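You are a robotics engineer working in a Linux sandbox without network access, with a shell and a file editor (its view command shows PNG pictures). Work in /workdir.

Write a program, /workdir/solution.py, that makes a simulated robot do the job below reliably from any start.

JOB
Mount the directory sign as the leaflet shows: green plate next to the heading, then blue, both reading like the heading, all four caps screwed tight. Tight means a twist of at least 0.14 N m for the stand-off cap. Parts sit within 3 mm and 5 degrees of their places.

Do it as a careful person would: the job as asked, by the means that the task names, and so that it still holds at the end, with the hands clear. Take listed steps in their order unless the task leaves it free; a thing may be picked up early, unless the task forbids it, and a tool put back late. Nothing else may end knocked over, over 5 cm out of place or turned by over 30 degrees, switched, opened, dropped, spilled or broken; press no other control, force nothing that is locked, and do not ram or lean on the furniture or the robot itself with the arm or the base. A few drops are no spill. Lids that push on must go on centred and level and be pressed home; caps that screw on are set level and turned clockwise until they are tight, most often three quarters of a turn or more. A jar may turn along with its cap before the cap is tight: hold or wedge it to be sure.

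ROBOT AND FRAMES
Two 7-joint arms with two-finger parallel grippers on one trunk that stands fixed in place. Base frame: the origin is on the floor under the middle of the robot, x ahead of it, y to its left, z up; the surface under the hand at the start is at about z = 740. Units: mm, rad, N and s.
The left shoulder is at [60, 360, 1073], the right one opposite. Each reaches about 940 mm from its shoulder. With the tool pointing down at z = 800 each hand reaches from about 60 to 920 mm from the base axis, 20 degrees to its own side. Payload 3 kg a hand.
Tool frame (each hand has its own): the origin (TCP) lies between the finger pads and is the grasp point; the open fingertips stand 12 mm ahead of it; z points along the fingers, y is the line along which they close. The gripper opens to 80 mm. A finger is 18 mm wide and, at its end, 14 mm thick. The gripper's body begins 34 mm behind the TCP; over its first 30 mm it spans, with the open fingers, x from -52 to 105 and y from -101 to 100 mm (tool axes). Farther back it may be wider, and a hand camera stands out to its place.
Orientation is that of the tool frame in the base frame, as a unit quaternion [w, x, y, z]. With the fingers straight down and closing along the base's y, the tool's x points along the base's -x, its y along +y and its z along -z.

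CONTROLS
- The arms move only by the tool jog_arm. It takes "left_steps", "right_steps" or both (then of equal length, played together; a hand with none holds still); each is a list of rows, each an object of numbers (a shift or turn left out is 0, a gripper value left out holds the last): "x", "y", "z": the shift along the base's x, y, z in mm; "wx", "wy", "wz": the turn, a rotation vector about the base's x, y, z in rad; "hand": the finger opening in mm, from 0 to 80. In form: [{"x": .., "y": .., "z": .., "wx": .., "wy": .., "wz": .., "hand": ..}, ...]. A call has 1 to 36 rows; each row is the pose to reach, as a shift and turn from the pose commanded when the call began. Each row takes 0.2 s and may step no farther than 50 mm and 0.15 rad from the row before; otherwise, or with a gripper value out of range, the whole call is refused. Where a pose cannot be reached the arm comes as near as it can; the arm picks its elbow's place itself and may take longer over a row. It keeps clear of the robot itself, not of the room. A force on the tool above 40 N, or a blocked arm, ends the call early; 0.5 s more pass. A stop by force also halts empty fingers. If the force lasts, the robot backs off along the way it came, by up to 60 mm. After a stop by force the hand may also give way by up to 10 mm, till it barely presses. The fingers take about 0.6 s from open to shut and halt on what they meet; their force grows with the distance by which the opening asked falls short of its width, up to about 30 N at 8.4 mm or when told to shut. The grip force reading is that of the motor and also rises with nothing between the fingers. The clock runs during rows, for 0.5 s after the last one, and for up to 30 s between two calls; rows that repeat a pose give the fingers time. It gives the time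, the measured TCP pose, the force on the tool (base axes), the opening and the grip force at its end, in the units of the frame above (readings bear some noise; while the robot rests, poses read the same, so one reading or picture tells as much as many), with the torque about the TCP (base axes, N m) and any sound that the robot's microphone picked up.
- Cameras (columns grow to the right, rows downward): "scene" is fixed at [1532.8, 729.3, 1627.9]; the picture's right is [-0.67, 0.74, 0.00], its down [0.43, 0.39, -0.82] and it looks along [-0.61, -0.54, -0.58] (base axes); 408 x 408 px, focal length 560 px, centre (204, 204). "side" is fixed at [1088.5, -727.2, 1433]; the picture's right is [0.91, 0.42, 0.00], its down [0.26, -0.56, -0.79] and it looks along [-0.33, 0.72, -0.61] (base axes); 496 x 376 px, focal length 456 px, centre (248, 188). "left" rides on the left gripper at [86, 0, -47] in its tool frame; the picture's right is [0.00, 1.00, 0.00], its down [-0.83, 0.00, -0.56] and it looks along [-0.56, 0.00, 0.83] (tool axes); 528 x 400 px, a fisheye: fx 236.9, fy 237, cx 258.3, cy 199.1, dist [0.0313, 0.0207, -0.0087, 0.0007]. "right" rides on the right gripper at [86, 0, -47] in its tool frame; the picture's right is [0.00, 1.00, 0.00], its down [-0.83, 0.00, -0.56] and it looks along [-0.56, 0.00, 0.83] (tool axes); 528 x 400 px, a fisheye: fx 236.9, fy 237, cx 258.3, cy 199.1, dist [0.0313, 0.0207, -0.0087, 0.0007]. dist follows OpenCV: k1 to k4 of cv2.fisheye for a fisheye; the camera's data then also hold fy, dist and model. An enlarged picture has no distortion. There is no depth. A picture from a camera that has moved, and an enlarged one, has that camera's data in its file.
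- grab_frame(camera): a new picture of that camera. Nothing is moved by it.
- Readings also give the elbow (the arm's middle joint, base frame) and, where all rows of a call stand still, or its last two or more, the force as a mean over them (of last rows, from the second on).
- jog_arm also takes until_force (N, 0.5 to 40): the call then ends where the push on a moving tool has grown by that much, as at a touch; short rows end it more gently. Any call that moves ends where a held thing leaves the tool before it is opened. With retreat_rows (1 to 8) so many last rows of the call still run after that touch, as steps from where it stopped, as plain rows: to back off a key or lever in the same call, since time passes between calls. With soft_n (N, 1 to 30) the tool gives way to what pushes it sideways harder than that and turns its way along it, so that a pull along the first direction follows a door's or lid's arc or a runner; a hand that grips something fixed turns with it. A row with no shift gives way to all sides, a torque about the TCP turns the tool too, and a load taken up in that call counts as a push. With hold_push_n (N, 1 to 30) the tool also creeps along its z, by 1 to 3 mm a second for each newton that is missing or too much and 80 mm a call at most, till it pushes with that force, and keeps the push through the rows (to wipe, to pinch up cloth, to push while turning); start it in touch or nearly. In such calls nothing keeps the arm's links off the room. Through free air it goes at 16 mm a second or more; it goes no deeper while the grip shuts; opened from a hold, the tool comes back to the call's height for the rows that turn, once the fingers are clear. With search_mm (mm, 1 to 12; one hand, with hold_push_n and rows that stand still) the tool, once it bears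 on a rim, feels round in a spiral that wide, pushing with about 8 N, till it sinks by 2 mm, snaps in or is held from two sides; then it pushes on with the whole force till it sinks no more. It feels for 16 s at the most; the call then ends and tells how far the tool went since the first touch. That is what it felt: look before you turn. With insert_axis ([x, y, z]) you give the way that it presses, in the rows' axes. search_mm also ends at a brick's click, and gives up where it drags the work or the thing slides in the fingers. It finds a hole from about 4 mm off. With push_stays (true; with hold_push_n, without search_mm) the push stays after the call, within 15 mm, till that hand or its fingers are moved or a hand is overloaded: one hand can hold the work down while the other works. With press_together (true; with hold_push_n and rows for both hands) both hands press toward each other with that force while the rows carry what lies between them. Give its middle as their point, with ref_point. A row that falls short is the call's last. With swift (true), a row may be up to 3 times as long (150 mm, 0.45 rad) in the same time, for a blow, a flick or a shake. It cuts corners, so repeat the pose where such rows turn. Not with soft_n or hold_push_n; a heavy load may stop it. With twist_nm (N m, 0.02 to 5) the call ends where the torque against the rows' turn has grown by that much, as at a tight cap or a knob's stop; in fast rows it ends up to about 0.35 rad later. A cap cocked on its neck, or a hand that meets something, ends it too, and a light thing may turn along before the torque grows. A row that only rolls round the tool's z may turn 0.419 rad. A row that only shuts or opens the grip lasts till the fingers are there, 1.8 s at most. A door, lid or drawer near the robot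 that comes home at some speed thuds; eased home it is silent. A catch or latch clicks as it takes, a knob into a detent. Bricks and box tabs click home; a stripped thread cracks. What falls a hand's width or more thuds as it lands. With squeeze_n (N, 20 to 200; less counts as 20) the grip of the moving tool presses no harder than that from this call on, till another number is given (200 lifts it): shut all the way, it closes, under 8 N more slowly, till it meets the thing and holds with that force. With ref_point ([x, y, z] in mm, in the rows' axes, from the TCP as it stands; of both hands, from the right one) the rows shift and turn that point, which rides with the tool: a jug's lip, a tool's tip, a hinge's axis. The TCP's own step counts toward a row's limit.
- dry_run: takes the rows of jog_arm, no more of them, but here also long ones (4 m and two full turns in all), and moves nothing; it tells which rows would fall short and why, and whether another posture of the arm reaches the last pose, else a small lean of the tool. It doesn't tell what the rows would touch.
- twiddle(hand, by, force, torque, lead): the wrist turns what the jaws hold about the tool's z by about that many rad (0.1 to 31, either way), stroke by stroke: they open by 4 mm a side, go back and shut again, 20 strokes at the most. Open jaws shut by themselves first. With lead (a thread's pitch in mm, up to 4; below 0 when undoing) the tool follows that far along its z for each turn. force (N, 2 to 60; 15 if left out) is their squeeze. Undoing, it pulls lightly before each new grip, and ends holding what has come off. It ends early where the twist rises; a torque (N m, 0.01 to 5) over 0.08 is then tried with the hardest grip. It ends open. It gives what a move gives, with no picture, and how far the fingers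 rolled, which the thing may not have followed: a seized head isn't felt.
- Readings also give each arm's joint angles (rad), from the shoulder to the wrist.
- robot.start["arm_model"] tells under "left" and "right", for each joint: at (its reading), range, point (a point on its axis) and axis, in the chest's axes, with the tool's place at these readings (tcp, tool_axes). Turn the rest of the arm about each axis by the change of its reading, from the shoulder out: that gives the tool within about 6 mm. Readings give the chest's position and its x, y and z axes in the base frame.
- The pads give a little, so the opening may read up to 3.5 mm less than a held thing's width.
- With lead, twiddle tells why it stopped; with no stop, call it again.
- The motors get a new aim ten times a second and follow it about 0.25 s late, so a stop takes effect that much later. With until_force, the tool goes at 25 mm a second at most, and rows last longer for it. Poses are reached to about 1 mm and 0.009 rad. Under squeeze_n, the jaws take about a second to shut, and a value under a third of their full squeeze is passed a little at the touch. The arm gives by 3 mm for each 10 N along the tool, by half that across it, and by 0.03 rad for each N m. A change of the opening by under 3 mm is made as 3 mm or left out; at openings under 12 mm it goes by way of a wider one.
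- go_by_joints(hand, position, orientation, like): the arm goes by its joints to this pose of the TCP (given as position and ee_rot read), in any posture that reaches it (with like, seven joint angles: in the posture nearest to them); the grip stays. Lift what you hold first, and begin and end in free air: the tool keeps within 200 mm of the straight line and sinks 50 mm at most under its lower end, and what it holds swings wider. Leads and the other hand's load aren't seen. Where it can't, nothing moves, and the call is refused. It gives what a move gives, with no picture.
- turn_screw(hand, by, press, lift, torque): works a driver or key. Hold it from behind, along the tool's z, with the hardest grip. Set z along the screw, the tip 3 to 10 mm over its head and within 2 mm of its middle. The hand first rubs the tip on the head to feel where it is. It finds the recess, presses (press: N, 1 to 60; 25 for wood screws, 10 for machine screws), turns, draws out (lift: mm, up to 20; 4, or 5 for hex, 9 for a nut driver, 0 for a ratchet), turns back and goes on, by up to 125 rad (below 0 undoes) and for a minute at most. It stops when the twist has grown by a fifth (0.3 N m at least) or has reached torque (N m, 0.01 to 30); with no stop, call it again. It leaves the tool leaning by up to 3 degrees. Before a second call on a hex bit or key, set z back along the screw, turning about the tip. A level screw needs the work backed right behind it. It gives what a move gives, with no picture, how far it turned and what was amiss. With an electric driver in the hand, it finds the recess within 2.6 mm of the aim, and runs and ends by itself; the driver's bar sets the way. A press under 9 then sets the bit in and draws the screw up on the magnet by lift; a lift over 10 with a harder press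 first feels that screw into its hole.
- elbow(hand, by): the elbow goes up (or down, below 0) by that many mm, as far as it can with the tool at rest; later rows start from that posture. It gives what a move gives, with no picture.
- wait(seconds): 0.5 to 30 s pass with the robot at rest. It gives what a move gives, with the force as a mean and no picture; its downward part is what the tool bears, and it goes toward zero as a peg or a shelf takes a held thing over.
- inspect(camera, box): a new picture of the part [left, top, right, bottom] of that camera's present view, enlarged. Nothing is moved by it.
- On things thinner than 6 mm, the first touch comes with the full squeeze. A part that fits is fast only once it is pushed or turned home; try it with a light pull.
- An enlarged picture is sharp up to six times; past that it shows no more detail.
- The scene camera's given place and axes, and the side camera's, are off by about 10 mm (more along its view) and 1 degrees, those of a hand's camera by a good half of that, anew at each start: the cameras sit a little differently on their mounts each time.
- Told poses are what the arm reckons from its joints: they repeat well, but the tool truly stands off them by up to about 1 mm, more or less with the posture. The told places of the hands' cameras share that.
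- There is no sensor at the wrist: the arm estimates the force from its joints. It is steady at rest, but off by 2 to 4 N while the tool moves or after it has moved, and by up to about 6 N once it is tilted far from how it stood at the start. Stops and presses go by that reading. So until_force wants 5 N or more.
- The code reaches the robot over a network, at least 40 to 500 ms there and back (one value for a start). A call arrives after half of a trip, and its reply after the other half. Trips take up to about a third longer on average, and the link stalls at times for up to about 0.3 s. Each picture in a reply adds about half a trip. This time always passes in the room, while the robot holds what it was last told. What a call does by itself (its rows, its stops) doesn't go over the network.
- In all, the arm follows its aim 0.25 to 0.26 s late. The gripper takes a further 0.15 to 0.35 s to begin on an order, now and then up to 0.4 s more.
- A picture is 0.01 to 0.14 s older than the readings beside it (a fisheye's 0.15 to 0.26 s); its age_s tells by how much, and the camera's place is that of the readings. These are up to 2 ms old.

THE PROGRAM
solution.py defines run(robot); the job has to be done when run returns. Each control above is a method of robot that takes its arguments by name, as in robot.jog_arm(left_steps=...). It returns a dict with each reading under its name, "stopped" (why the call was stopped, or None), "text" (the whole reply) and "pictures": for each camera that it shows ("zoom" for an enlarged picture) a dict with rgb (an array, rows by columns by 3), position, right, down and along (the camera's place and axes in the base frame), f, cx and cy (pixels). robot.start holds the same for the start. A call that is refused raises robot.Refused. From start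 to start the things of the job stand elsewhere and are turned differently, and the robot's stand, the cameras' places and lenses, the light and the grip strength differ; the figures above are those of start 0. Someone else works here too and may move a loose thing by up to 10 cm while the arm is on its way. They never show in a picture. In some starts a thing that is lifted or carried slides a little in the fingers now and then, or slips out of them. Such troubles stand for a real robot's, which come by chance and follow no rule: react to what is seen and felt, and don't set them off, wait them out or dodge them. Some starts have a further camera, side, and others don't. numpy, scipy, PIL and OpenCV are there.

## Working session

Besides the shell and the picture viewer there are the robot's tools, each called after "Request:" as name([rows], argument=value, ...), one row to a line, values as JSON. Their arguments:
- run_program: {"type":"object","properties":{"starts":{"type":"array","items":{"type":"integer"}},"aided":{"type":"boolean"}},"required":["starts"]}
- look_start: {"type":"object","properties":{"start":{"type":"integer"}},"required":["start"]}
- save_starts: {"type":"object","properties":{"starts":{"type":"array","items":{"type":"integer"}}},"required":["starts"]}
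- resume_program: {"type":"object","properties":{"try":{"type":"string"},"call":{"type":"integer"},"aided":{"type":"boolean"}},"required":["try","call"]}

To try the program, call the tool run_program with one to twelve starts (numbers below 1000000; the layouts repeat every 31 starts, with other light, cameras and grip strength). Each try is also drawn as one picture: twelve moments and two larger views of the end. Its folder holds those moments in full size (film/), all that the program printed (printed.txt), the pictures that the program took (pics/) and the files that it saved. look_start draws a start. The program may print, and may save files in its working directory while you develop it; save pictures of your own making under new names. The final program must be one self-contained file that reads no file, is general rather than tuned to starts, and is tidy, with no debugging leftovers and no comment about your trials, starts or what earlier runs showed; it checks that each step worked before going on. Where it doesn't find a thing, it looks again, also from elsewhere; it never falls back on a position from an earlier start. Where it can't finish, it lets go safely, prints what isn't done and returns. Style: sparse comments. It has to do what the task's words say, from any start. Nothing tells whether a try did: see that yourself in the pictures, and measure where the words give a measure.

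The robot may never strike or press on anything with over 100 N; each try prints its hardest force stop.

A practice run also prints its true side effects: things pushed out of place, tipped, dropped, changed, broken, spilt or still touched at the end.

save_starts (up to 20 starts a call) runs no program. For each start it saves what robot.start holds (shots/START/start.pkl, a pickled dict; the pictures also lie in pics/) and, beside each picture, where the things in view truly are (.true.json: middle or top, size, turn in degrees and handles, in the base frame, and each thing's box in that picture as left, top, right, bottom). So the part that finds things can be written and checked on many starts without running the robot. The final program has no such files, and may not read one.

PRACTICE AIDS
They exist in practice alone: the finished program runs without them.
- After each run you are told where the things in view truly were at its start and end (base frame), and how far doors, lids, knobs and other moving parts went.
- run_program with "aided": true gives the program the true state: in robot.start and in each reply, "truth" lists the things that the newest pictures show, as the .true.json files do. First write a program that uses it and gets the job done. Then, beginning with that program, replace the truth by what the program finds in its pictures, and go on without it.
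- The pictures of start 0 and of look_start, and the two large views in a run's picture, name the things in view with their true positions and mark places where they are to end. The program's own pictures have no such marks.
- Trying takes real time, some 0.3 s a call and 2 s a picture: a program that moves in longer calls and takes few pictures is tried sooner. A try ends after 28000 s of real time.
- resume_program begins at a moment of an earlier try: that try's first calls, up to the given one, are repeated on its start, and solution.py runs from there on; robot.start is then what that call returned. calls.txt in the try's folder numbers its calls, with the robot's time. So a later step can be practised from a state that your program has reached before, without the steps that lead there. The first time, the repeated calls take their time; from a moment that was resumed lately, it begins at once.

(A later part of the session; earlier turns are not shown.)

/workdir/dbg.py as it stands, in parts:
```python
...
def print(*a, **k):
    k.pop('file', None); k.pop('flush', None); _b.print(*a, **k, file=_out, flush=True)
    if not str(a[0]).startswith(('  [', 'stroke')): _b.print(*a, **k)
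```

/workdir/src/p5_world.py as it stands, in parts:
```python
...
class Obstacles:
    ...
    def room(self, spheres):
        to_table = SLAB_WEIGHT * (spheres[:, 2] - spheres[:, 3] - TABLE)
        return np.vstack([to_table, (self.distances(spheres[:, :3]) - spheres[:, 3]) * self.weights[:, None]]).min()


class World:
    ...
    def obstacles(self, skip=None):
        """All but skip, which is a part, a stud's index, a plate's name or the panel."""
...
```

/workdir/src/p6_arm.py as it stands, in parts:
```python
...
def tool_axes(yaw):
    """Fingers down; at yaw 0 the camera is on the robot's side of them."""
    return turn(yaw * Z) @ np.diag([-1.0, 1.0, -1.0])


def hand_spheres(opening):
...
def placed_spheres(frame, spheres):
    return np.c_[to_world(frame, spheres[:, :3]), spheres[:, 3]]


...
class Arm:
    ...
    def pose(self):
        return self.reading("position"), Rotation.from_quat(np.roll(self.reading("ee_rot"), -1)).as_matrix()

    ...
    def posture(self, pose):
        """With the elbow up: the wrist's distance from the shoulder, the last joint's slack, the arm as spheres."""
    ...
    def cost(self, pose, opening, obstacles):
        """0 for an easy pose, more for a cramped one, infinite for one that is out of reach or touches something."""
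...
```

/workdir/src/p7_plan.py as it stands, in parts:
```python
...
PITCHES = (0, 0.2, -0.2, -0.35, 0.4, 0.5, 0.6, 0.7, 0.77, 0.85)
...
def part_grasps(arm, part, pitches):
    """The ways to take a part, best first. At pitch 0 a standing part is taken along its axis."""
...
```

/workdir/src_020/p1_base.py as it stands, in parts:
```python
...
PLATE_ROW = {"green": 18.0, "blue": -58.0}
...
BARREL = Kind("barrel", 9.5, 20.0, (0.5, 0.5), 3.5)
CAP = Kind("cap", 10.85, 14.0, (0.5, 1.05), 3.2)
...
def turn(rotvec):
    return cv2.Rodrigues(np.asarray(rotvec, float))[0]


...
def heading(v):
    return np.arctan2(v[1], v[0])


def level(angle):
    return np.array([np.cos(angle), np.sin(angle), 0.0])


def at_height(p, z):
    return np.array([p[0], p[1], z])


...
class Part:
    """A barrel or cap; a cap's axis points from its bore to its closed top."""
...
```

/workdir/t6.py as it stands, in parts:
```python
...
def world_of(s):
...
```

```bash
cd /workdir && cat > t45.py <<'E'
from t6 import *
w,A=world_of(20); w.filled[BARREL]={0,1,2,3}; w.mounted=list(PLATE_ROW); w.plates={}; w.filled[CAP]={0,2,3}
a=A[0]; print(a.shoulder)
for r in (860,870,875,880,885,890,895):
  o=[]
  for ang in (-.3,-.26,-.2,-.13,0):
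    p=Part(CAP,at_height(a.shoulder+r*level(ang),747),Z); w.parts=[p]; gs=part_grasps(a,p,PITCHES); o.append((len(gs),round(gs[0].cost) if gs else None))
  print(r,o)
p=Part(CAP,np.array([921.5,183,747]),Z); w.parts=[p]; ob=w.obstacles(p); yaw=heading(p.centre-a.shoulder); print(np.degrees(yaw))
for y in (yaw,yaw+np.pi):
  for pitch in (.6,.7,.77,.85,.95,-.6,-.7,-.77,-.85):
    ax=tool_axes(y); pose=p.centre+(8.3+2.2*abs(pitch)**.5)*Z-3.5*np.sin(pitch)*ax[:,0],ax@turn(pitch*Y); sp,sl,links,_=a.posture(pose); H=placed_spheres(pose,hand_spheres(32))
    if sp<740: print(round(y,2),pitch,pose[0]-p.centre,f'{sp:.0f},{sl:.2f},{ob.room(H[:64]):.0f},{ob.room(H[64:]):.0f},{ob.room(links):.0f}',a.cost(pose,32,ob))
E
python3 t45.py 2>&1 | cut -c1-200; grep -n "find_panel\|find_leaflet\|find_boards" runs/022_start82/trace.txt | tail -3 | cut -c1-150
```

```text
[  59.9  360.1 1073. ]
860 [(4, 36), (4, 20), (6, 14), (15, 18), (16, 7)]
870 [(0, None), (0, None), (2, 62), (3, 73), (20, 7)]
875 [(0, None), (0, None), (1, 84), (0, None), (18, 9)]
880 [(0, None), (0, None), (0, None), (0, None), (13, 12)]
885 [(0, None), (0, None), (0, None), (0, None), (6, 13)]
890 [(0, None), (0, None), (0, None), (0, None), (0, None)]
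895 [(0, None), (0, None), (0, None), (0, None), (0, None)]
-11.615244767885713
-0.2 -0.6 [-1.94  0.4  10.  ] 715,2.08,9,-81,-45 inf
-0.2 -0.7 [-2.21  0.45 10.14] 710,2.08,10,-133,-36 inf
-0.2 -0.77 [-2.39  0.49 10.23] 708,-1.00,11,-169,-37 inf
2.94 0.6 [-1.94  0.4  10.  ] 715,0.51,9,62,-45 inf
2.94 0.7 [-2.21  0.45 10.14] 710,0.51,10,54,-36 inf
2.94 0.77 [-2.39  0.49 10.23] 708,-1.00,11,33,-37 inf
2.94 0.95 [-2.79  0.57 10.44] 709,-1.00,15,-21,-148 inf
212:  [563 t962] #97 find_panel [133, 134, 135, 136, 137, 138] [676.83  20.81 756.8 ] yaw 85.18 tilt 0.0 err [-0.17  0.81 -7.2 ] tilt 0 yaw 85.0 (2.4s
213:  [563 t962] #98 find_leaflet [133, 134, 135, 136, 137, 138] [486.63  29.11 741.  ] yaw 0.72 tilt 0.0  (3.1s)
214:  [563 t962] #99 find_boards [133, 134, 135, 136, 137, 138] [array([648., 335.]), array([ 668., -275.])] (2.4s)
```

```bash
cd /workdir && wc -l src/*.py && cat src/p1_base.py src/p2_view.py
```

```text
  184 src/p1_base.py
  221 src/p2_view.py
  225 src/p3_survey.py
  144 src/p4_close.py
  153 src/p5_world.py
  268 src/p6_arm.py
  258 src/p7_plan.py
  476 src/p8_job.py
 1929 total
"""Mounts the directory sign in the leaflet's order: barrels, green plate, blue plate, caps.

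Units are mm, rad, N and s, in the robot's base frame. A frame is a pair (origin, axes).
"""
from contextlib import suppress
from dataclasses import dataclass
from itertools import groupby, product

import cv2
import numpy as np
from scipy.optimize import least_squares
from scipy.spatial.transform import Rotation

X, Y, Z = np.eye(3)

TABLE = 740.0
BOARD_TOP = TABLE + 6
RAIL_TOP = TABLE + 18
PANEL_TOP = TABLE + 16.8
BARREL_TOP = PANEL_TOP + 20
PLATE_TOP = BARREL_TOP + 5
STUD_TOP = PANEL_TOP + 32

BOARD_HALF = np.array([150.0, 125.0])
RAIL_SPAN, RAIL_HALF = 80.0, np.array([5.0, 92.0])
PANEL_HALF = np.array([140.0, 98.0])
PLATE_HALF = np.array([125.0, 27.0, 2.5])
RULE_ROW, RULE_HALF = 58.0, np.array([125.0, 1.2])
STUD_SPAN, STUD_RADIUS = 108.0, 3.0
PLATE_ROW = {"green": 18.0, "blue": -58.0}
ARROW_SIDE = {"green": 1, "blue": -1}
STUDS = [np.array([side * STUD_SPAN, row, 0]) for row in PLATE_ROW.values() for side in (-1, 1)]
LEAFLET_HALF, LEAFLET_HEIGHT, LEAFLET_LEAN, LEAFLET_DEPTH = 210.0, 265.0, 135.0, 193.0


@dataclass(frozen=True)
class Kind:
    name: str
    radius: float
    height: float
    bevels: tuple
    bore: float


BARREL = Kind("barrel", 9.5, 20.0, (0.5, 0.5), 3.5)
CAP = Kind("cap", 10.85, 14.0, (0.5, 1.05), 3.2)


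class Miss(Exception):
    """A step did not work out and may be tried again."""


class Unreachable(Miss):
    """A move was not begun, for lack of reach or room."""


class Stuck(Exception):
    """A step did not work out in several tries."""


def unit(v):
    return v / np.linalg.norm(v, axis=-1, keepdims=True)


def turn(rotvec):
    return cv2.Rodrigues(np.asarray(rotvec, float))[0]


def rotvec(R):
    return Rotation.from_matrix(R).as_rotvec()


def swing(a, b):
    """The shortest turn that takes the direction a to b."""
    normal = np.cross(a, b)
    sine = np.linalg.norm(normal)
    return normal / sine * np.arctan2(sine, a @ b) if sine > 1e-9 else np.pi * X * (a @ b < 0)


def wrap(angle):
    return (angle + np.pi) % (2 * np.pi) - np.pi


def heading(v):
    return np.arctan2(v[1], v[0])


def level(angle):
    return np.array([np.cos(angle), np.sin(angle), 0.0])


def at_height(p, z):
    return np.array([p[0], p[1], z])


def apart(a, b):
    return np.hypot(a[0] - b[0], a[1] - b[1])


def flat_frame(x, y, yaw, z):
    return np.array([x, y, z], float), turn(yaw * Z)


def to_world(frame, points):
    return frame[0] + np.asarray(points) @ frame[1].T


def to_local(frame, points):
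    return (np.asarray(points) - frame[0]) @ frame[1]


def compose(frame, inner):
    return to_world(frame, inner[0]), frame[1] @ inner[1]


def relative(frame, outer):
    return to_local(frame, outer[0]), frame[1].T @ outer[1]


def shifted(frame, by):
    return frame[0] + by, frame[1]


def nudged(frame, x):
    """The frame after a shift x[:3] and a turn x[3:6], both along its own axes."""
    return compose(frame, (x[:3], turn(x[3:6])))


def step_between(a, b):
    """The shift and turn, in the base's axes, from one frame to another."""
    return np.r_[b[0] - a[0], rotvec(b[1] @ a[1].T)]


def stepped(frame, step):
    return frame[0] + step[:3], turn(step[3:]) @ frame[1]


def mismatch(a, b, lever=100):
    return np.linalg.norm(step_between(a, b) * [1, 1, 1, lever, lever, lever])


def grid(*axes):
    return np.stack(np.meshgrid(*axes, indexing="ij"), -1).reshape(-1, len(axes)).astype(float)


def corners(half):
    return grid(*[(-h, h) for h in half])


def crosses_box(eye, points, low, high):
    """Whether the lines of sight from eye to the points pass through a box."""
    ray = points - eye
    ray = np.where(np.abs(ray) < 1e-9, 1e-9, ray)
    a, b = (np.asarray(low) - eye) / ray, (np.asarray(high) - eye) / ray
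    enter, leave = np.minimum(a, b).max(-1), np.maximum(a, b).min(-1)
    return (enter < leave) & (enter < 1) & (leave > 0)


@dataclass(eq=False)
class Part:
    """A barrel or cap; a cap's axis points from its bore to its closed top."""
    kind: Kind
    centre: np.ndarray
    axis: np.ndarray

    @property
    def tilt(self):
        return np.arccos(np.clip(self.axis[2], -1, 1))

    @property
    def foot(self):
        return self.centre - self.axis * self.kind.height / 2

    @property
    def half_height(self):
        return self.kind.height / 2 * abs(self.axis[2]) + self.kind.radius * np.sin(self.tilt)

    def placed(self, frame):
        return Part(self.kind, to_world(frame, self.centre), frame[1] @ self.axis)

    def seen_from(self, frame):
        return Part(self.kind, to_local(frame, self.centre), self.axis @ frame[1])


# ---------------------------------------------------------------- pictures and edge fitting

class Camera:
    """A hand camera at one moment; mount is how it sits off its told place, in its own axes."""

    def __init__(self, picture, told, tool, opening, mount):
        self.focal = np.array([picture["f"], picture.get("fy", picture["f"])])
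        self.middle = np.array([picture["cx"], picture["cy"]]) - 0.5
        self.dist = picture["dist"] if picture.get("model") == "fisheye" else None
        self.size = np.array(picture["rgb"].shape[1::-1])
        self.told, self.tool, self.opening = told, tool, opening
        self.blockers = []
        self.correct(mount)

    def correct(self, mount):
        self.eye, self.axes = nudged(self.told, mount)

    def pixels(self, points):
        return project((points - self.eye) @ self.axes, self.focal, self.dist) + self.middle

    def scale(self, point):
        return self.focal[0] / max((point - self.eye) @ self.axes[:, 2], 1)

    def sees(self, points, border=3):
        q = self.pixels(points)
        seen = np.all((q > border) & (q < self.size - 1 - border), -1)
        if self.dist is not None:
            seen &= np.linalg.norm(q - self.middle, axis=-1) < 1.1 * self.focal[0]
        eye, local = to_local(self.tool, self.eye), to_local(self.tool, points)
        local[..., 1] = np.abs(local[..., 1])
        gap = self.opening / 2
        for low, high in (([-10, gap - 0.7, -14], [10, gap + 16, 13]),
                          ([-13, gap + 3, -40], [13, gap + 32, -10]),
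                          ([-55, -110, -120], [34, 110, -33])):
            seen &= ~crosses_box(eye * [1, 0, 1], local, low, high)
        for frame, half in self.blockers:
            seen &= ~crosses_box(to_local(frame, self.eye), to_local(frame, points), -half, half)
        return seen


class View(Camera):
    def __init__(self, picture, tool, opening, mount):
        super().__init__(picture, told_frame(picture), tool, opening, mount)
        self.smooth = cv2.GaussianBlur(picture["rgb"].astype(np.float32), (0, 0), 0.8)
        self.fields = {}

    def colours(self, points):
        return sample(self.smooth, self.pixels(points))

    def field(self, blur):
        if blur not in self.fields:
            self.fields[blur] = edge_field(self.smooth, blur)
        return self.fields[blur]


def told_frame(picture):
    u, _, vt = np.linalg.svd([picture[key] for key in ("right", "down", "along")])
    return np.array(picture["position"], float), (u @ vt).T


def edge_field(image, blur):
    """Edge direction as a doubled angle, with a length that levels off at 1 for clear edges."""
    soft = cv2.GaussianBlur(image, (0, 0), blur)
    gx, gy = (cv2.Sobel(soft, -1, *order) * (blur + 0.5) / 8 for order in ((1, 0), (0, 1)))
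    xx, yy, xy = (gx * gx).sum(2), (gy * gy).sum(2), (gx * gy).sum(2)
    return np.dstack([xx - yy, 2 * xy]) / (xx + yy + 30)[..., None]


def project(rays, focal, dist):
    if dist is None:
        return focal * rays[..., :2] / np.maximum(rays[..., 2:], 1e-3)
    off = np.maximum(np.linalg.norm(rays[..., :2], axis=-1, keepdims=True), 1e-9)
    angle = np.minimum(np.arctan2(off, rays[..., 2:]), 1.7)
    return focal * rays[..., :2] / off * angle * (1 + sum(k * angle ** (2 * i + 2) for i, k in enumerate(dist)))


def sample(image, pixels):
    listed = np.clip(pixels, -2, 4000).reshape(-1, 2).astype(np.float32)
    rows = np.resize(listed, (len(listed) // 1024 + 1, 1024, 2))
    values = cv2.remap(image, rows, None, cv2.INTER_LINEAR, borderMode=cv2.BORDER_REPLICATE)
    values = values.reshape(rows.size // 2, -1)
    return values[:len(listed)].reshape(*pixels.shape[:-1], values.shape[1])


# An outline is an array of rows [point, tangent, weight]; hidden edges have the weight 0.

def segment(a, b, count, weight=1.0):
    points = a + (b - a) * (np.arange(count)[:, None] + 0.5) / count
    return np.c_[points, np.tile(np.r_[unit(b - a), weight], (count, 1))]


def arc(centre, u, v, radius, start, end, count, weight=1.0):
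    a = start + (end - start) * (np.arange(count)[:, None] + 0.5) / count
    return np.c_[centre + radius * (np.cos(a) * u + np.sin(a) * v), np.cos(a) * v - np.sin(a) * u,
                 np.full(count, weight)]


def facing(eye, point, axis, radius):
    """Axes across a cylinder, the first toward the eye, and the half angle of its visible side."""
    toward = eye - point - axis * ((eye - point) @ axis) + 1e-6
    u = unit(toward)
    return u, np.cross(axis, u), np.arccos(min(radius / np.linalg.norm(toward), 0.999))


def flanks(foot, top, u, v, radius, half, count, weight=1.0):
    sides = (radius * (np.cos(half) * u + side * np.sin(half) * v) for side in (-1, 1))
    return [segment(foot + side, top + side, count, weight * (half > 0.5)) for side in sides]


def part_outline(part, eye):
    kind, axis = part.kind, part.axis
    u, v, half = facing(eye, part.centre, axis, kind.radius)
    ends = [part.centre + side * axis * (kind.height / 2 - bevel) for side, bevel in zip((-1, 1), kind.bevels)]
    rows = flanks(*ends, u, v, kind.radius, half, 8)
    for side, end, bevel in zip((-1, 1), ends, kind.bevels):
        face = part.centre + side * axis * kind.height / 2
        shown = side * (unit(eye - face) @ axis) > 0.12
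        rows.append(arc(end, u, v, kind.radius, -half, half, 14, float(half > 0.5 and (not shown or bevel > 0.7))))
        rows.append(arc(face, u, v, kind.radius - bevel, 0, 2 * np.pi, 28, float(shown)))
        rows.append(arc(face, u, v, kind.bore, 0, 2 * np.pi, 12, float(shown and (side < 0 or kind is BARREL))))
    return np.vstack(rows)


def stud_outline(tip, floor, eye):
    u, v, half = facing(eye, tip, Z, STUD_RADIUS)
    foot = at_height(tip, tip[2] - STUD_TOP + floor)
    return np.vstack(flanks(foot, tip - Z, u, v, STUD_RADIUS, half, 10)
                     + [arc(foot, u, v, STUD_RADIUS, -1.2, 1.2, 6, float(floor == PANEL_TOP and half > 1)),
                        arc(tip, u, v, STUD_RADIUS - 1, 0, 2 * np.pi, 14)])


def rule_outline(panel):
    rows = []
    for side in (-1, 1):
        row = RULE_ROW + side * RULE_HALF[1]
        rows.append(segment(*to_world(panel, [[-RULE_HALF[0], row, 0], [RULE_HALF[0], row, 0]]), 30))
        end = side * RULE_HALF[0]
        rows.append(segment(*to_world(panel, [[end, RULE_ROW - 0.4, 0], [end, RULE_ROW + 0.4, 0]]), 3))
    return np.vstack(rows)


def rim_outline(frame, half, eye, count, sign=1):
    """The silhouette of a slab seen from above; frame lies in its middle."""
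    rows, local = [], to_local(frame, eye)
    for a, b in ((0, 1), (1, 0)):
        for side in (-1, 1):
            ends = np.zeros((2, 3))
            ends[:, a], ends[:, b] = side * half[a], (half[b] - 5) * np.array([-1, 1])
            ends[:, 2] = half[2] * (-1 if side * local[a] > half[a] else 1)
            rows.append(segment(*to_world(frame, ends), int(count * half[b] / half[0]) + 2))
    return np.vstack(rows)


def plate_outline(plate, eye):
    holes = to_world(plate, [[side * STUD_SPAN, 0, PLATE_HALF[2]] for side in (-1, 1)])
    return np.vstack([rim_outline(plate, PLATE_HALF, eye, 50)]
                     + [arc(hole, *plate[1].T[:2], 4.0, 0, 2 * np.pi, 24) for hole in holes])


def normals(view, outline):
    q = view.pixels(outline[:, :3])
    along = unit(view.pixels(outline[:, :3] + 0.1 * outline[:, 3:6]) - q + 1e-12)
    return q, along[:, ::-1] * [-1, 1]


def visible(view, outline):
    return outline[(outline[:, 6] > 0) & view.sees(outline[:, :3])]


def agreement(field, pixels, n):
    return (sample(field, pixels) * np.c_[n[:, 0] ** 2 - n[:, 1] ** 2, 2 * n[:, 0] * n[:, 1]]).sum(-1)


def support(view, outline, blur, shifts=np.zeros((1, 3))):
    """For each shift of the outline, its summed agreement with the picture's edges; and the points' count."""
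    outline = visible(view, outline)
    pixels = view.pixels(outline[:, :3] + shifts[:, None])
    return agreement(view.field(blur), pixels, normals(view, outline)[1]).sum(1), len(outline)


def nearest_edges(view, outline, reach):
    q, n = normals(view, outline)
    steps = np.arange(-reach - 1, reach + 1.01, 0.5)
    lines = q[:, None] + steps[:, None] * n[:, None]
    profile = sum(sample(view.smooth, lines + k * (n[:, ::-1] * [1, -1])[:, None]) for k in (-1.2, 0, 1.2)) / 3
    slope = np.linalg.norm(profile[:, 2:] - profile[:, :-2], axis=2)
    before, here, after, steps = slope[:, :-2], slope[:, 1:-1], slope[:, 2:], steps[2:-2]
    merit = (here >= before) * (here >= after) * here / (here + 10) * np.exp(-0.5 * (steps / reach) ** 2)
    best = np.arange(len(q)), merit.argmax(1)
    a, b, c = before[best], here[best], after[best]
    offset = steps[best[1]] + np.clip(0.25 * (a - c) / np.minimum(a - 2 * b + c, -1e-6), -0.5, 0.5)
    weight = outline[:, 6] * view.sees(outline[:, :3], reach + 2)
    return q + offset[:, None] * n, n, weight * (merit[best] > 0) * (b > 2) * b / (b + 10), weight


def fit_edges(views, model, guess, spread, reaches):
    """Fits the parameters of model(x, view) to the edges; also gives the share of the outline that was found."""
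    x, spread = np.array(guess, float), np.array(spread, float)
    free = np.flatnonzero(spread)
    for reach in reaches:
        matches = [nearest_edges(view, model(x, view), reach) for view in views]
        weight, in_sight = (np.concatenate([m[i] for m in matches]) for i in (2, 3))

        def residuals(y):
            return np.concatenate([((view.pixels(model(y, view)[:, :3]) - m[0]) * m[1]).sum(1)
                                   for view, m in zip(views, matches)])

        error = residuals(x)
        jacobian = np.stack([(residuals(x + 1e-3 * spread * (np.arange(len(x)) == i)) - error) * 1e3
                             for i in free], 1)
        weight = weight * (np.abs(jacobian).max(1) < 3e3)
        step, drift = np.zeros(len(free)), (x - guess)[free] / spread[free]
        for _ in range(6):
            w = weight / (1 + ((error + jacobian @ step) / (0.3 * reach)) ** 2)
            step = -np.linalg.solve(jacobian.T @ (jacobian * w[:, None]) + np.eye(len(free)),
                                    jacobian.T @ (w * error) + drift)
        x[free] += step * spread[free]
    found = (weight > 0.25) & (np.abs(residuals(x)) < 0.6 * reaches[-1])
    return x, found.sum() / max(in_sight.sum(), 12)
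```

```bash
cd /workdir && cat src/p3_survey.py src/p4_close.py
```

```text
# ---------------------------------------------------------------- finding things on the table

CELL = 3.0
CHART = np.stack(np.broadcast_arrays(*np.ix_(np.arange(260, 1080, CELL), np.arange(-640, 640, CELL)), 0), -1)


class Chart:
    """Views redrawn as seen from straight above at a height, in colours relative to the table's."""

    def __init__(self, views, z):
        self.points = CHART + np.multiply.outer(z, Z)
        self.layers = []
        for view in views:
            seen = cv2.erode(view.sees(self.points).astype(np.uint8), np.ones((5, 5))) > 0
            weight = seen * unit(view.eye - self.points)[..., 2] ** 4
            colour = view.colours(self.points) + 2
            self.layers.append((weight, colour / table_colour(colour[seen])))
        self.cover = sum(weight for weight, _ in self.layers)
        self.edges = [self.mean(lambda colour: edge_field(100 * colour, 1.2)[..., i]) for i in (0, 1)]

    def mean(self, feature):
        total = sum(weight * feature(colour) for weight, colour in self.layers)
        return (total / (self.cover + 0.01)).astype(np.float32)

    def search(self, lines, mask, inside, outside, yaws, count, allowed=lambda yaw: 1):
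        """The best places (score, x, y, yaw) for a shape with edges on the lines and the mask only inside."""
        best, best_yaw = np.full(mask.shape, -np.inf), np.zeros(mask.shape)
        half = int(np.linalg.norm(np.vstack([lines[:, :3], inside, outside]), axis=1).max() / CELL) + 2

        def gather(image, points, weights):
            kernel = np.zeros((2 * half + 1,) * 2, np.float32)
            np.add.at(kernel, tuple(np.rint(points[:, :2] / CELL).astype(int).T + half), weights / len(points))
            return cv2.filter2D(image, -1, kernel, borderType=cv2.BORDER_CONSTANT)

        for yaw in yaws:
            R = turn(yaw * Z).T
            doubled = 2 * (heading(lines[:, 3:].T) + yaw)
            score = (gather(self.edges[0], lines[:, :3] @ R, np.cos(doubled))
                     - gather(self.edges[1], lines[:, :3] @ R, np.sin(doubled))
                     + gather(mask, inside @ R, 1.0) - gather(mask, outside @ R, 0.7)) * allowed(yaw)
            best_yaw[score > best] = yaw
            best = np.maximum(best, score)
        return [(best[at], *self.points[at][:2], best_yaw[at]) for at in peaks(best, count, 100)]

    def rectangles(self, half, mask, count=1):
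        inside = grid(*(np.linspace(8 - h, h - 8, 14) for h in half), [0])
        return self.search(border(half), mask, inside, border(half + 10)[:, :3], np.radians(range(0, 180, 2)), count)


def table_colour(colours):
    tint, middle = np.log(colours[:, ::2] / colours[:, 1:2]), np.zeros(2)
    for _ in range(8):
        distance = np.linalg.norm(tint - middle, axis=1)
        near = distance <= max(0.15, np.quantile(distance, 0.05))
        middle = np.median(tint[near], 0)
    return np.median(colours[near], 0)


def tints(colour):
    return np.log(colour[..., 0] / colour[..., 1]), np.log(colour[..., 2] / colour[..., 1]), colour.mean(-1)


def is_board(colour):
    red, blue, light = tints(colour)
    return (red > 0.1) & (blue < -1.35 * red) & (blue > -0.9) & (light > 0.95)


def is_panel(colour):
    red, blue, _ = tints(colour)
    return (red > 0.08) & (blue < -0.04) & ~is_board(colour)


def is_paper(colour):
    red, blue, light = tints(colour)
    return (light > 1.1) & (np.abs(red - 0.05) < 0.15) & (np.abs(blue + 0.1) < 0.22)


def is_plate(colour, name):
    red, blue, _ = tints(colour)
    return (red < -0.15) & (blue < 0) if name == "green" else (red < 0) & (blue > 0.2)


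def peaks(score, count, spacing):
    score, found = score.astype(np.float32), []
    for _ in range(count):
        found.append(np.unravel_index(score.argmax(), score.shape))
        cv2.circle(score, (int(found[-1][1]), int(found[-1][0])), int(spacing / CELL), -9, -1)
    return found


def border(half):
    ring = np.array([[1, 1, 0], [-1, 1, 0], [-1, -1, 0], [1, -1, 0], [1, 1, 0]]) * np.r_[half, 0]
    return np.vstack([segment(a, b, int(np.linalg.norm(b - a) / 4)) for a, b in zip(ring, ring[1:])])


def fit_flat(views, frame, outline, reaches):
    """Refines the place and turn of something that lies flat; outline takes a frame and the eye."""
    x, share = fit_edges(views, lambda x, view: outline(nudged(frame, x), view.eye), np.zeros(6),
                         [10, 10, 0, 0, 0, 0.05], reaches)
    return nudged(frame, x), share


def slab_outline(half, thickness):
    return lambda top, eye: rim_outline(shifted(top, -thickness / 2 * Z), np.r_[half, thickness / 2], eye, 40)


def find_panel(views, before):
    """The panel's frame lies in the middle of its face, with y toward the heading."""
    chart = Chart(views, PANEL_TOP - 3)
    mask = chart.mean(lambda colour: is_panel(colour) | is_plate(colour, "green") | is_plate(colour, "blue"))
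    score, x, y, yaw = chart.rectangles(PANEL_HALF, mask)[0]
    if score < 0.9:
        raise Miss("the panel is not to be seen")
    outline = slab_outline(PANEL_HALF, PANEL_TOP - TABLE)
    panel, _ = fit_flat(views, flat_frame(x, y, yaw, PANEL_TOP), outline, (6, 4, 3, 2))
    choices = [panel, compose(panel, flat_frame(0, 0, np.pi, 0))]
    if before is not None:
        return max(choices, key=lambda choice: choice[1][:, 0] @ before[1][:, 0])
    lettering = [max(heading_contrast(view, choice) for view in views) for choice in choices]
    if max(lettering) < 1.5 * min(lettering):
        raise Miss("the panel's heading is not to be seen")
    return choices[np.argmax(lettering)]


def heading_contrast(view, panel):
    points = to_world(panel, grid(np.arange(-60, 61, 2), np.arange(66, 87, 2), [0]))
    return np.ptp(np.quantile(view.colours(points)[:, 1], [0.1, 0.9])) * view.sees(points).all()


def find_boards(views):
    chart = Chart(views, BOARD_TOP)
    mask = chart.mean(lambda colour: is_board(colour) | is_plate(colour, "green") | is_plate(colour, "blue"))
    outline = slab_outline(BOARD_HALF, BOARD_TOP - TABLE)
    return [fit_flat(views, flat_frame(x, y, yaw, BOARD_TOP), outline, (5, 3, 2))[0]
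            for score, x, y, yaw in chart.rectangles(BOARD_HALF, mask, 2) if score > 0.7]


def leaflet_outline(leaflet, _):
    """The leaflet's frame lies in the middle of its lower edge, with x pointing out of its face."""
    low, high = (to_world(leaflet, [[x, -LEAFLET_HALF, z], [x, LEAFLET_HALF, z]])
                 for x, z in ((0, 0), (-LEAFLET_LEAN, LEAFLET_HEIGHT)))
    return np.vstack([segment(*low, 50), segment(*high, 20), segment(low[0], high[0], 30), segment(low[1], high[1], 30)])


def find_leaflet(views, panel):
    chart = Chart(views, TABLE + 1)
    along = np.linspace(8 - LEAFLET_HALF, LEAFLET_HALF - 8, 50)
    outside = np.vstack([grid([9, 16], along, [0]), grid(np.linspace(-12, 0, 10), [-235, -222, 222, 235], [0])])

    def faces_panel(yaw):
        offset = (panel[0] - chart.points) @ turn(yaw * Z)
        return (np.abs(offset[..., 0] - 270) < 180) & (np.abs(offset[..., 1]) < 250)

    places = chart.search(segment(-LEAFLET_HALF * Y, LEAFLET_HALF * Y, 100), chart.mean(is_paper),
                          grid([-12, -6], along, [0]), outside, np.radians(range(0, 360, 3)), 4, faces_panel)
    guesses = [compose(flat_frame(x, y, yaw, TABLE + 1), flat_frame(0, slide, 0, 0))
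               for _, x, y, yaw in places for slide in range(-120, 121, 6)]
    guess = max(guesses, key=lambda frame: sum(support(v, leaflet_outline(frame, v.eye), 2.5)[0][0] for v in views))
    leaflet, share = fit_flat(views, guess, leaflet_outline, (8, 6, 4, 3, 2))
    if share < 0.25:
        raise Miss("the leaflet is not to be seen")
    return leaflet


def find_plate(views, name):
    """A plate's frame, on the rack or wherever it has fallen; it may be half a turn off."""
    best = 0.55, None
    for z in RAIL_TOP + 3, TABLE + 5, BARREL_TOP, STUD_TOP + 3:
        chart = Chart(views, z)
        score, x, y, yaw = chart.rectangles(PLATE_HALF[:2], chart.mean(lambda colour: is_plate(colour, name)))[0]
        plate = flat_frame(x, y, yaw, z)
        for spread, reaches in ([4, 4, 8, 0, 0.1, 0.03], (8, 6, 4)), ([3, 3, 4, 0.005, 0.05, 0.02], (6, 4, 3, 2)):
            plate, share = fit_plate(views, plate, spread, reaches)
        if score > 0.6 and share > best[0]:
            best = share, plate
        if best[0] > 0.8:
            break
    if best[1] is None:
        raise Miss(f"the {name} plate is not to be seen")
    return best[1]


def fit_plate(views, plate, spread, reaches):
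    x, share = fit_edges(views, lambda x, view: plate_outline(nudged(plate, x), view.eye), np.zeros(6), spread, reaches)
    return nudged(plate, x), share


def turn_to_read(views, plate, name):
    """Turns a plate's frame so that x runs in its reading direction, as its arrow tells."""
    u, v = np.meshgrid(np.arange(44.0, 104), np.arange(-21.0, 22), indexing="ij")
    arrow = (u > 60) & (np.abs(v) < np.where(u < 74, 5, 89 - u))
    arrow = cv2.GaussianBlur(arrow.astype(np.float32), (0, 0), 1.5)[5:-5, 3:-3]
    match = {1: 0, -1: 0}
    for side in match:
        points = to_world(plate, np.dstack([side * u, v, np.full_like(u, PLATE_HALF[2])]))
        for view in views:
            if view.sees(points).all():
                red = view.colours(points)[..., 0]
                ink = red - red[:, [1, 2, -3, -2]].mean(1, keepdims=True)
                match[side] = max(match[side], cv2.matchTemplate(ink, arrow, cv2.TM_CCOEFF_NORMED).max())
    side = max(match, key=match.get)
    if match[side] < max(0.8, match[-side] + 0.08):
        raise Miss(f"the {name} plate's arrow is not to be seen")
    return compose(plate, flat_frame(0, 0, np.pi * (side != ARROW_SIDE[name]), 0))


def find_blobs(views, floor, likelihood):
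    """Spots that differ from their surroundings, the clearest and likeliest first."""
    chart = Chart(views, cv2.blur(floor(CHART), (5, 5)) + 8)

    def oddness(colour):
        image = np.clip(110 * colour, 0, 255).astype(np.uint8)
        odd = np.minimum(np.linalg.norm(image - cv2.medianBlur(image, 17).astype(np.float32), axis=2), 70)
        odd = cv2.dilate(cv2.erode(odd, np.ones((2, 2)), anchor=(0, 0)), np.ones((2, 2)), anchor=(1, 1))
        return cv2.GaussianBlur(odd, (0, 0), 1.7)

    odd = chart.mean(oddness)
    rods = [cv2.line(np.zeros((17, 17), np.uint8), *(tuple(int(round(8 + end * v)) for v in level(angle)[:2])
                                                    for end in (-8, 8)), 1) for angle in np.arange(12) * np.pi / 12]
    streaks = np.max([cv2.morphologyEx(odd, cv2.MORPH_OPEN, rod) for rod in rods], 0)
    score = (odd - streaks) * likelihood(chart.points)
    summits = score * (score == cv2.dilate(score, np.ones((5, 5))))
    return [chart.points[at] for at in peaks(summits, 40, 18) if summits[at] > 2]


# ---------------------------------------------------------------- measuring from close by

FINE = (10, 7, 5, 4, 3)


def match(view, outline):
    """How well the picture's edges follow an outline, give or take a quarter of a millimetre."""
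    offsets = np.linspace(-0.25, 0.25, 5) * view.scale(outline[:, :3].mean(0))
    q, n = normals(view, visible(view, outline))
    return agreement(view.field(1.5), q + offsets[:, None, None] * n, n).max(0).sum() / max(len(q), 20)


def best_shift(view, outline, radius, axes=(X, Y)):
    """The shift within a plane at which the outline agrees best with the picture, and how well."""
    scale = view.scale(outline[:, :3].mean(0))
    step = max(0.7, 1.5 / scale, radius / 15)
    shifts = grid(*[np.arange(-radius, radius + 0.1, step)] * 2) @ np.array(axes)
    total, count = support(view, outline, round(max(0.45 * step * scale, 1)), shifts)
    return shifts[total.argmax()], total.max() / max(count, 20)


def fit_part(view, part, spread, axes=np.eye(3)):
    def varied(x):
        return Part(part.kind, part.centre + axes @ x[:3], turn(axes @ x[3:]) @ part.axis)

    return varied(fit_edges([view], lambda x, _: part_outline(varied(x), view.eye), np.zeros(6), spread, FINE)[0])


def best_part(view, guesses, radius, spread, doubt=lambda part: 0, axes=np.eye(3), plane=(X, Y)):
    """The fit that explains most of the picture's edges, if it explains them well."""
    def evidence(part):
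        total, count = support(view, part_outline(part, view.eye), 1.5)
        return total[0] - 0.35 * count - doubt(part)

    found = []
    for guess in guesses:
        shift, score = best_shift(view, part_outline(guess, view.eye), radius, plane)
        found.append((score, Part(guess.kind, guess.centre + shift, guess.axis)))
    part = max((fit_part(view, part, spread, axes) for _, part in sorted(found, key=lambda f: -f[0])[:8]), key=evidence)
    return part if match(view, part_outline(part, view.eye)) > 0.6 else None


def find_part(view, spot, kinds, floor):
    """The barrel or cap that stands, leans or lies near a spot; floor gives the heights under points."""
    ring = np.array([level(angle) for angle in np.radians(range(0, 360, 15))])

    def lowest_floor(part):
        end = part.centre - np.sign(part.axis[2]) * part.axis * part.kind.height / 2
        return floor(end - part.kind.radius * unit(Z - part.axis * part.axis[2] + 1e-6))

    def leans(part):
        return abs(part.tilt - np.rint(part.tilt / (np.pi / 2)) * np.pi / 2) > 0.15

    def unsupported(part):
        under = floor(part.centre + np.vstack([ring, 0.3 * ring]) * (part.kind.radius + 3))
        gap = np.abs(part.centre[2] - part.half_height - under).min()
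        return np.clip(gap - 2.5, 0, 8) + 8 * (leans(part) and under.max() <= lowest_floor(part))

    guesses = []
    for kind in kinds:
        axes = [Z, *unit(Z + 0.4 * ring[::3]), *(ring[:12] if kind is BARREL else [-Z, *ring[::2]])]
        for axis in axes:
            guess = Part(kind, spot, axis)
            guesses.append(Part(kind, at_height(spot, floor(spot) + guess.half_height), axis))
    part = best_part(view, guesses, 14, [3, 3, 4, 0.2, 0.2, 0.2], unsupported)
    if part is None:
        return None
    if part.kind is BARREL and part.axis[2] < 0:
        part.axis = -part.axis
    spread = [1, 1, 0, 0.03, 0.03, 0.03]
    if leans(part):
        heights = np.array([lowest_floor(part)])
    else:
        quarters = np.rint(part.tilt / (np.pi / 2))
        part.axis = unit(at_height(part.axis, 0)) if quarters == 1 else (1 - quarters) * Z
        heights, spread[3:] = floor(part.centre + 6 * ring), (0, 0, 0.05 * (quarters == 1))
    height = heights[np.abs(heights + part.half_height - part.centre[2]).argmin()] + part.half_height
    part.centre = view.eye + (part.centre - view.eye) * (height - view.eye[2]) / (part.centre[2] - view.eye[2])
    return fit_part(view, part, spread)


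def find_held(view, expected):
    """The part between the fingers, which may have slid or turned there."""
    axes = view.tool[1]
    guesses = [Part(expected.kind, expected.centre + aside * axes[:, 1], turn(angle * axes[:, 1]) @ expected.axis)
               for angle in (0, -0.15, 0.15, -0.3, 0.3, -0.5, 0.5) for aside in (0, -1.2, 1.2)]

    def change(part):
        return 10 * np.linalg.norm(part.axis - expected.axis) + 0.3 * np.linalg.norm(part.centre - expected.centre)

    part = best_part(view, guesses, 9, [2, 1, 2, 0.01, 0.15, 0.01], change, axes, axes.T[::2])
    if part is None:
        raise Miss(f"the {expected.kind.name} is not to be seen between the fingers")
    return part


def find_stud(view, tip, floor):
    shift, _ = best_shift(view, stud_outline(tip, floor, view.eye), 12)
    x, _ = fit_edges([view], lambda x, _: stud_outline(tip + x, floor, view.eye), shift, [1, 1, 0], FINE)
    if match(view, stud_outline(tip + x, floor, view.eye)) < 0.55:
        raise Miss("the stud is not where it was")
    return tip + x


def measure_plate(view, plate, spread, reaches):
    plate, share = fit_plate([view], plate, spread, reaches)
    if share < 0.55:
        raise Miss("the plate is not where it should be")
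    return plate


def panel_outline(panel, floors, eye):
    tips = to_world(panel, STUDS) + (STUD_TOP - PANEL_TOP) * Z
    return np.vstack([rule_outline(panel)] + [stud_outline(tip, floor, eye) for tip, floor in zip(tips, floors)])


def fit_mount(far, near, panel):
    """How a camera sits on its mount, from views of the bare panel with the hand turned different ways."""
    def placed(x, view):
        view.correct(x[:6])
        return nudged(panel, x[6:])

    def outline(x, view):
        return panel_outline(placed(x, view), [PANEL_TOP] * 4, view.eye)

    def errors(y):
        off = [(view.pixels(to_world(placed(y * spread, view), STUDS)) - q) * w[:, None] for view, q, w in marks]
        return np.r_[y, np.ravel(off)]

    spread = np.array([6, 6, 14, 0.012, 0.012, 0.012, 8, 8, 0.5, 0, 0, 0.03])
    rim = slab_outline(PANEL_HALF, PANEL_TOP - TABLE)
    x, _ = fit_edges(far, lambda x, view: rim(placed(x, view), view.eye), np.zeros(12), spread, (8, 6, 4, 3, 2, 2))
    marks = []
    for view in far + near:
        shift, score = best_shift(view, outline(x, view), 18) if view in near else (0, 0.5)
        points = to_world(placed(x, view), STUDS) + shift
        marks.append((view, view.pixels(points), view.sees(points) * max(score, 0) / view.scale(points.mean(0)) ** 0.5))
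    x = least_squares(errors, x / np.maximum(spread, 1e-9), loss="soft_l1").x * spread
    x, share = fit_edges(near, outline, x, spread, (10, 8, 6, 5, 4, 3, 3))
    if share < 0.5:
        raise Miss("the panel's studs are not to be seen clearly")
    return x[:6], nudged(panel, x[6:] * [1, 1, 0, 1, 1, 1])
```

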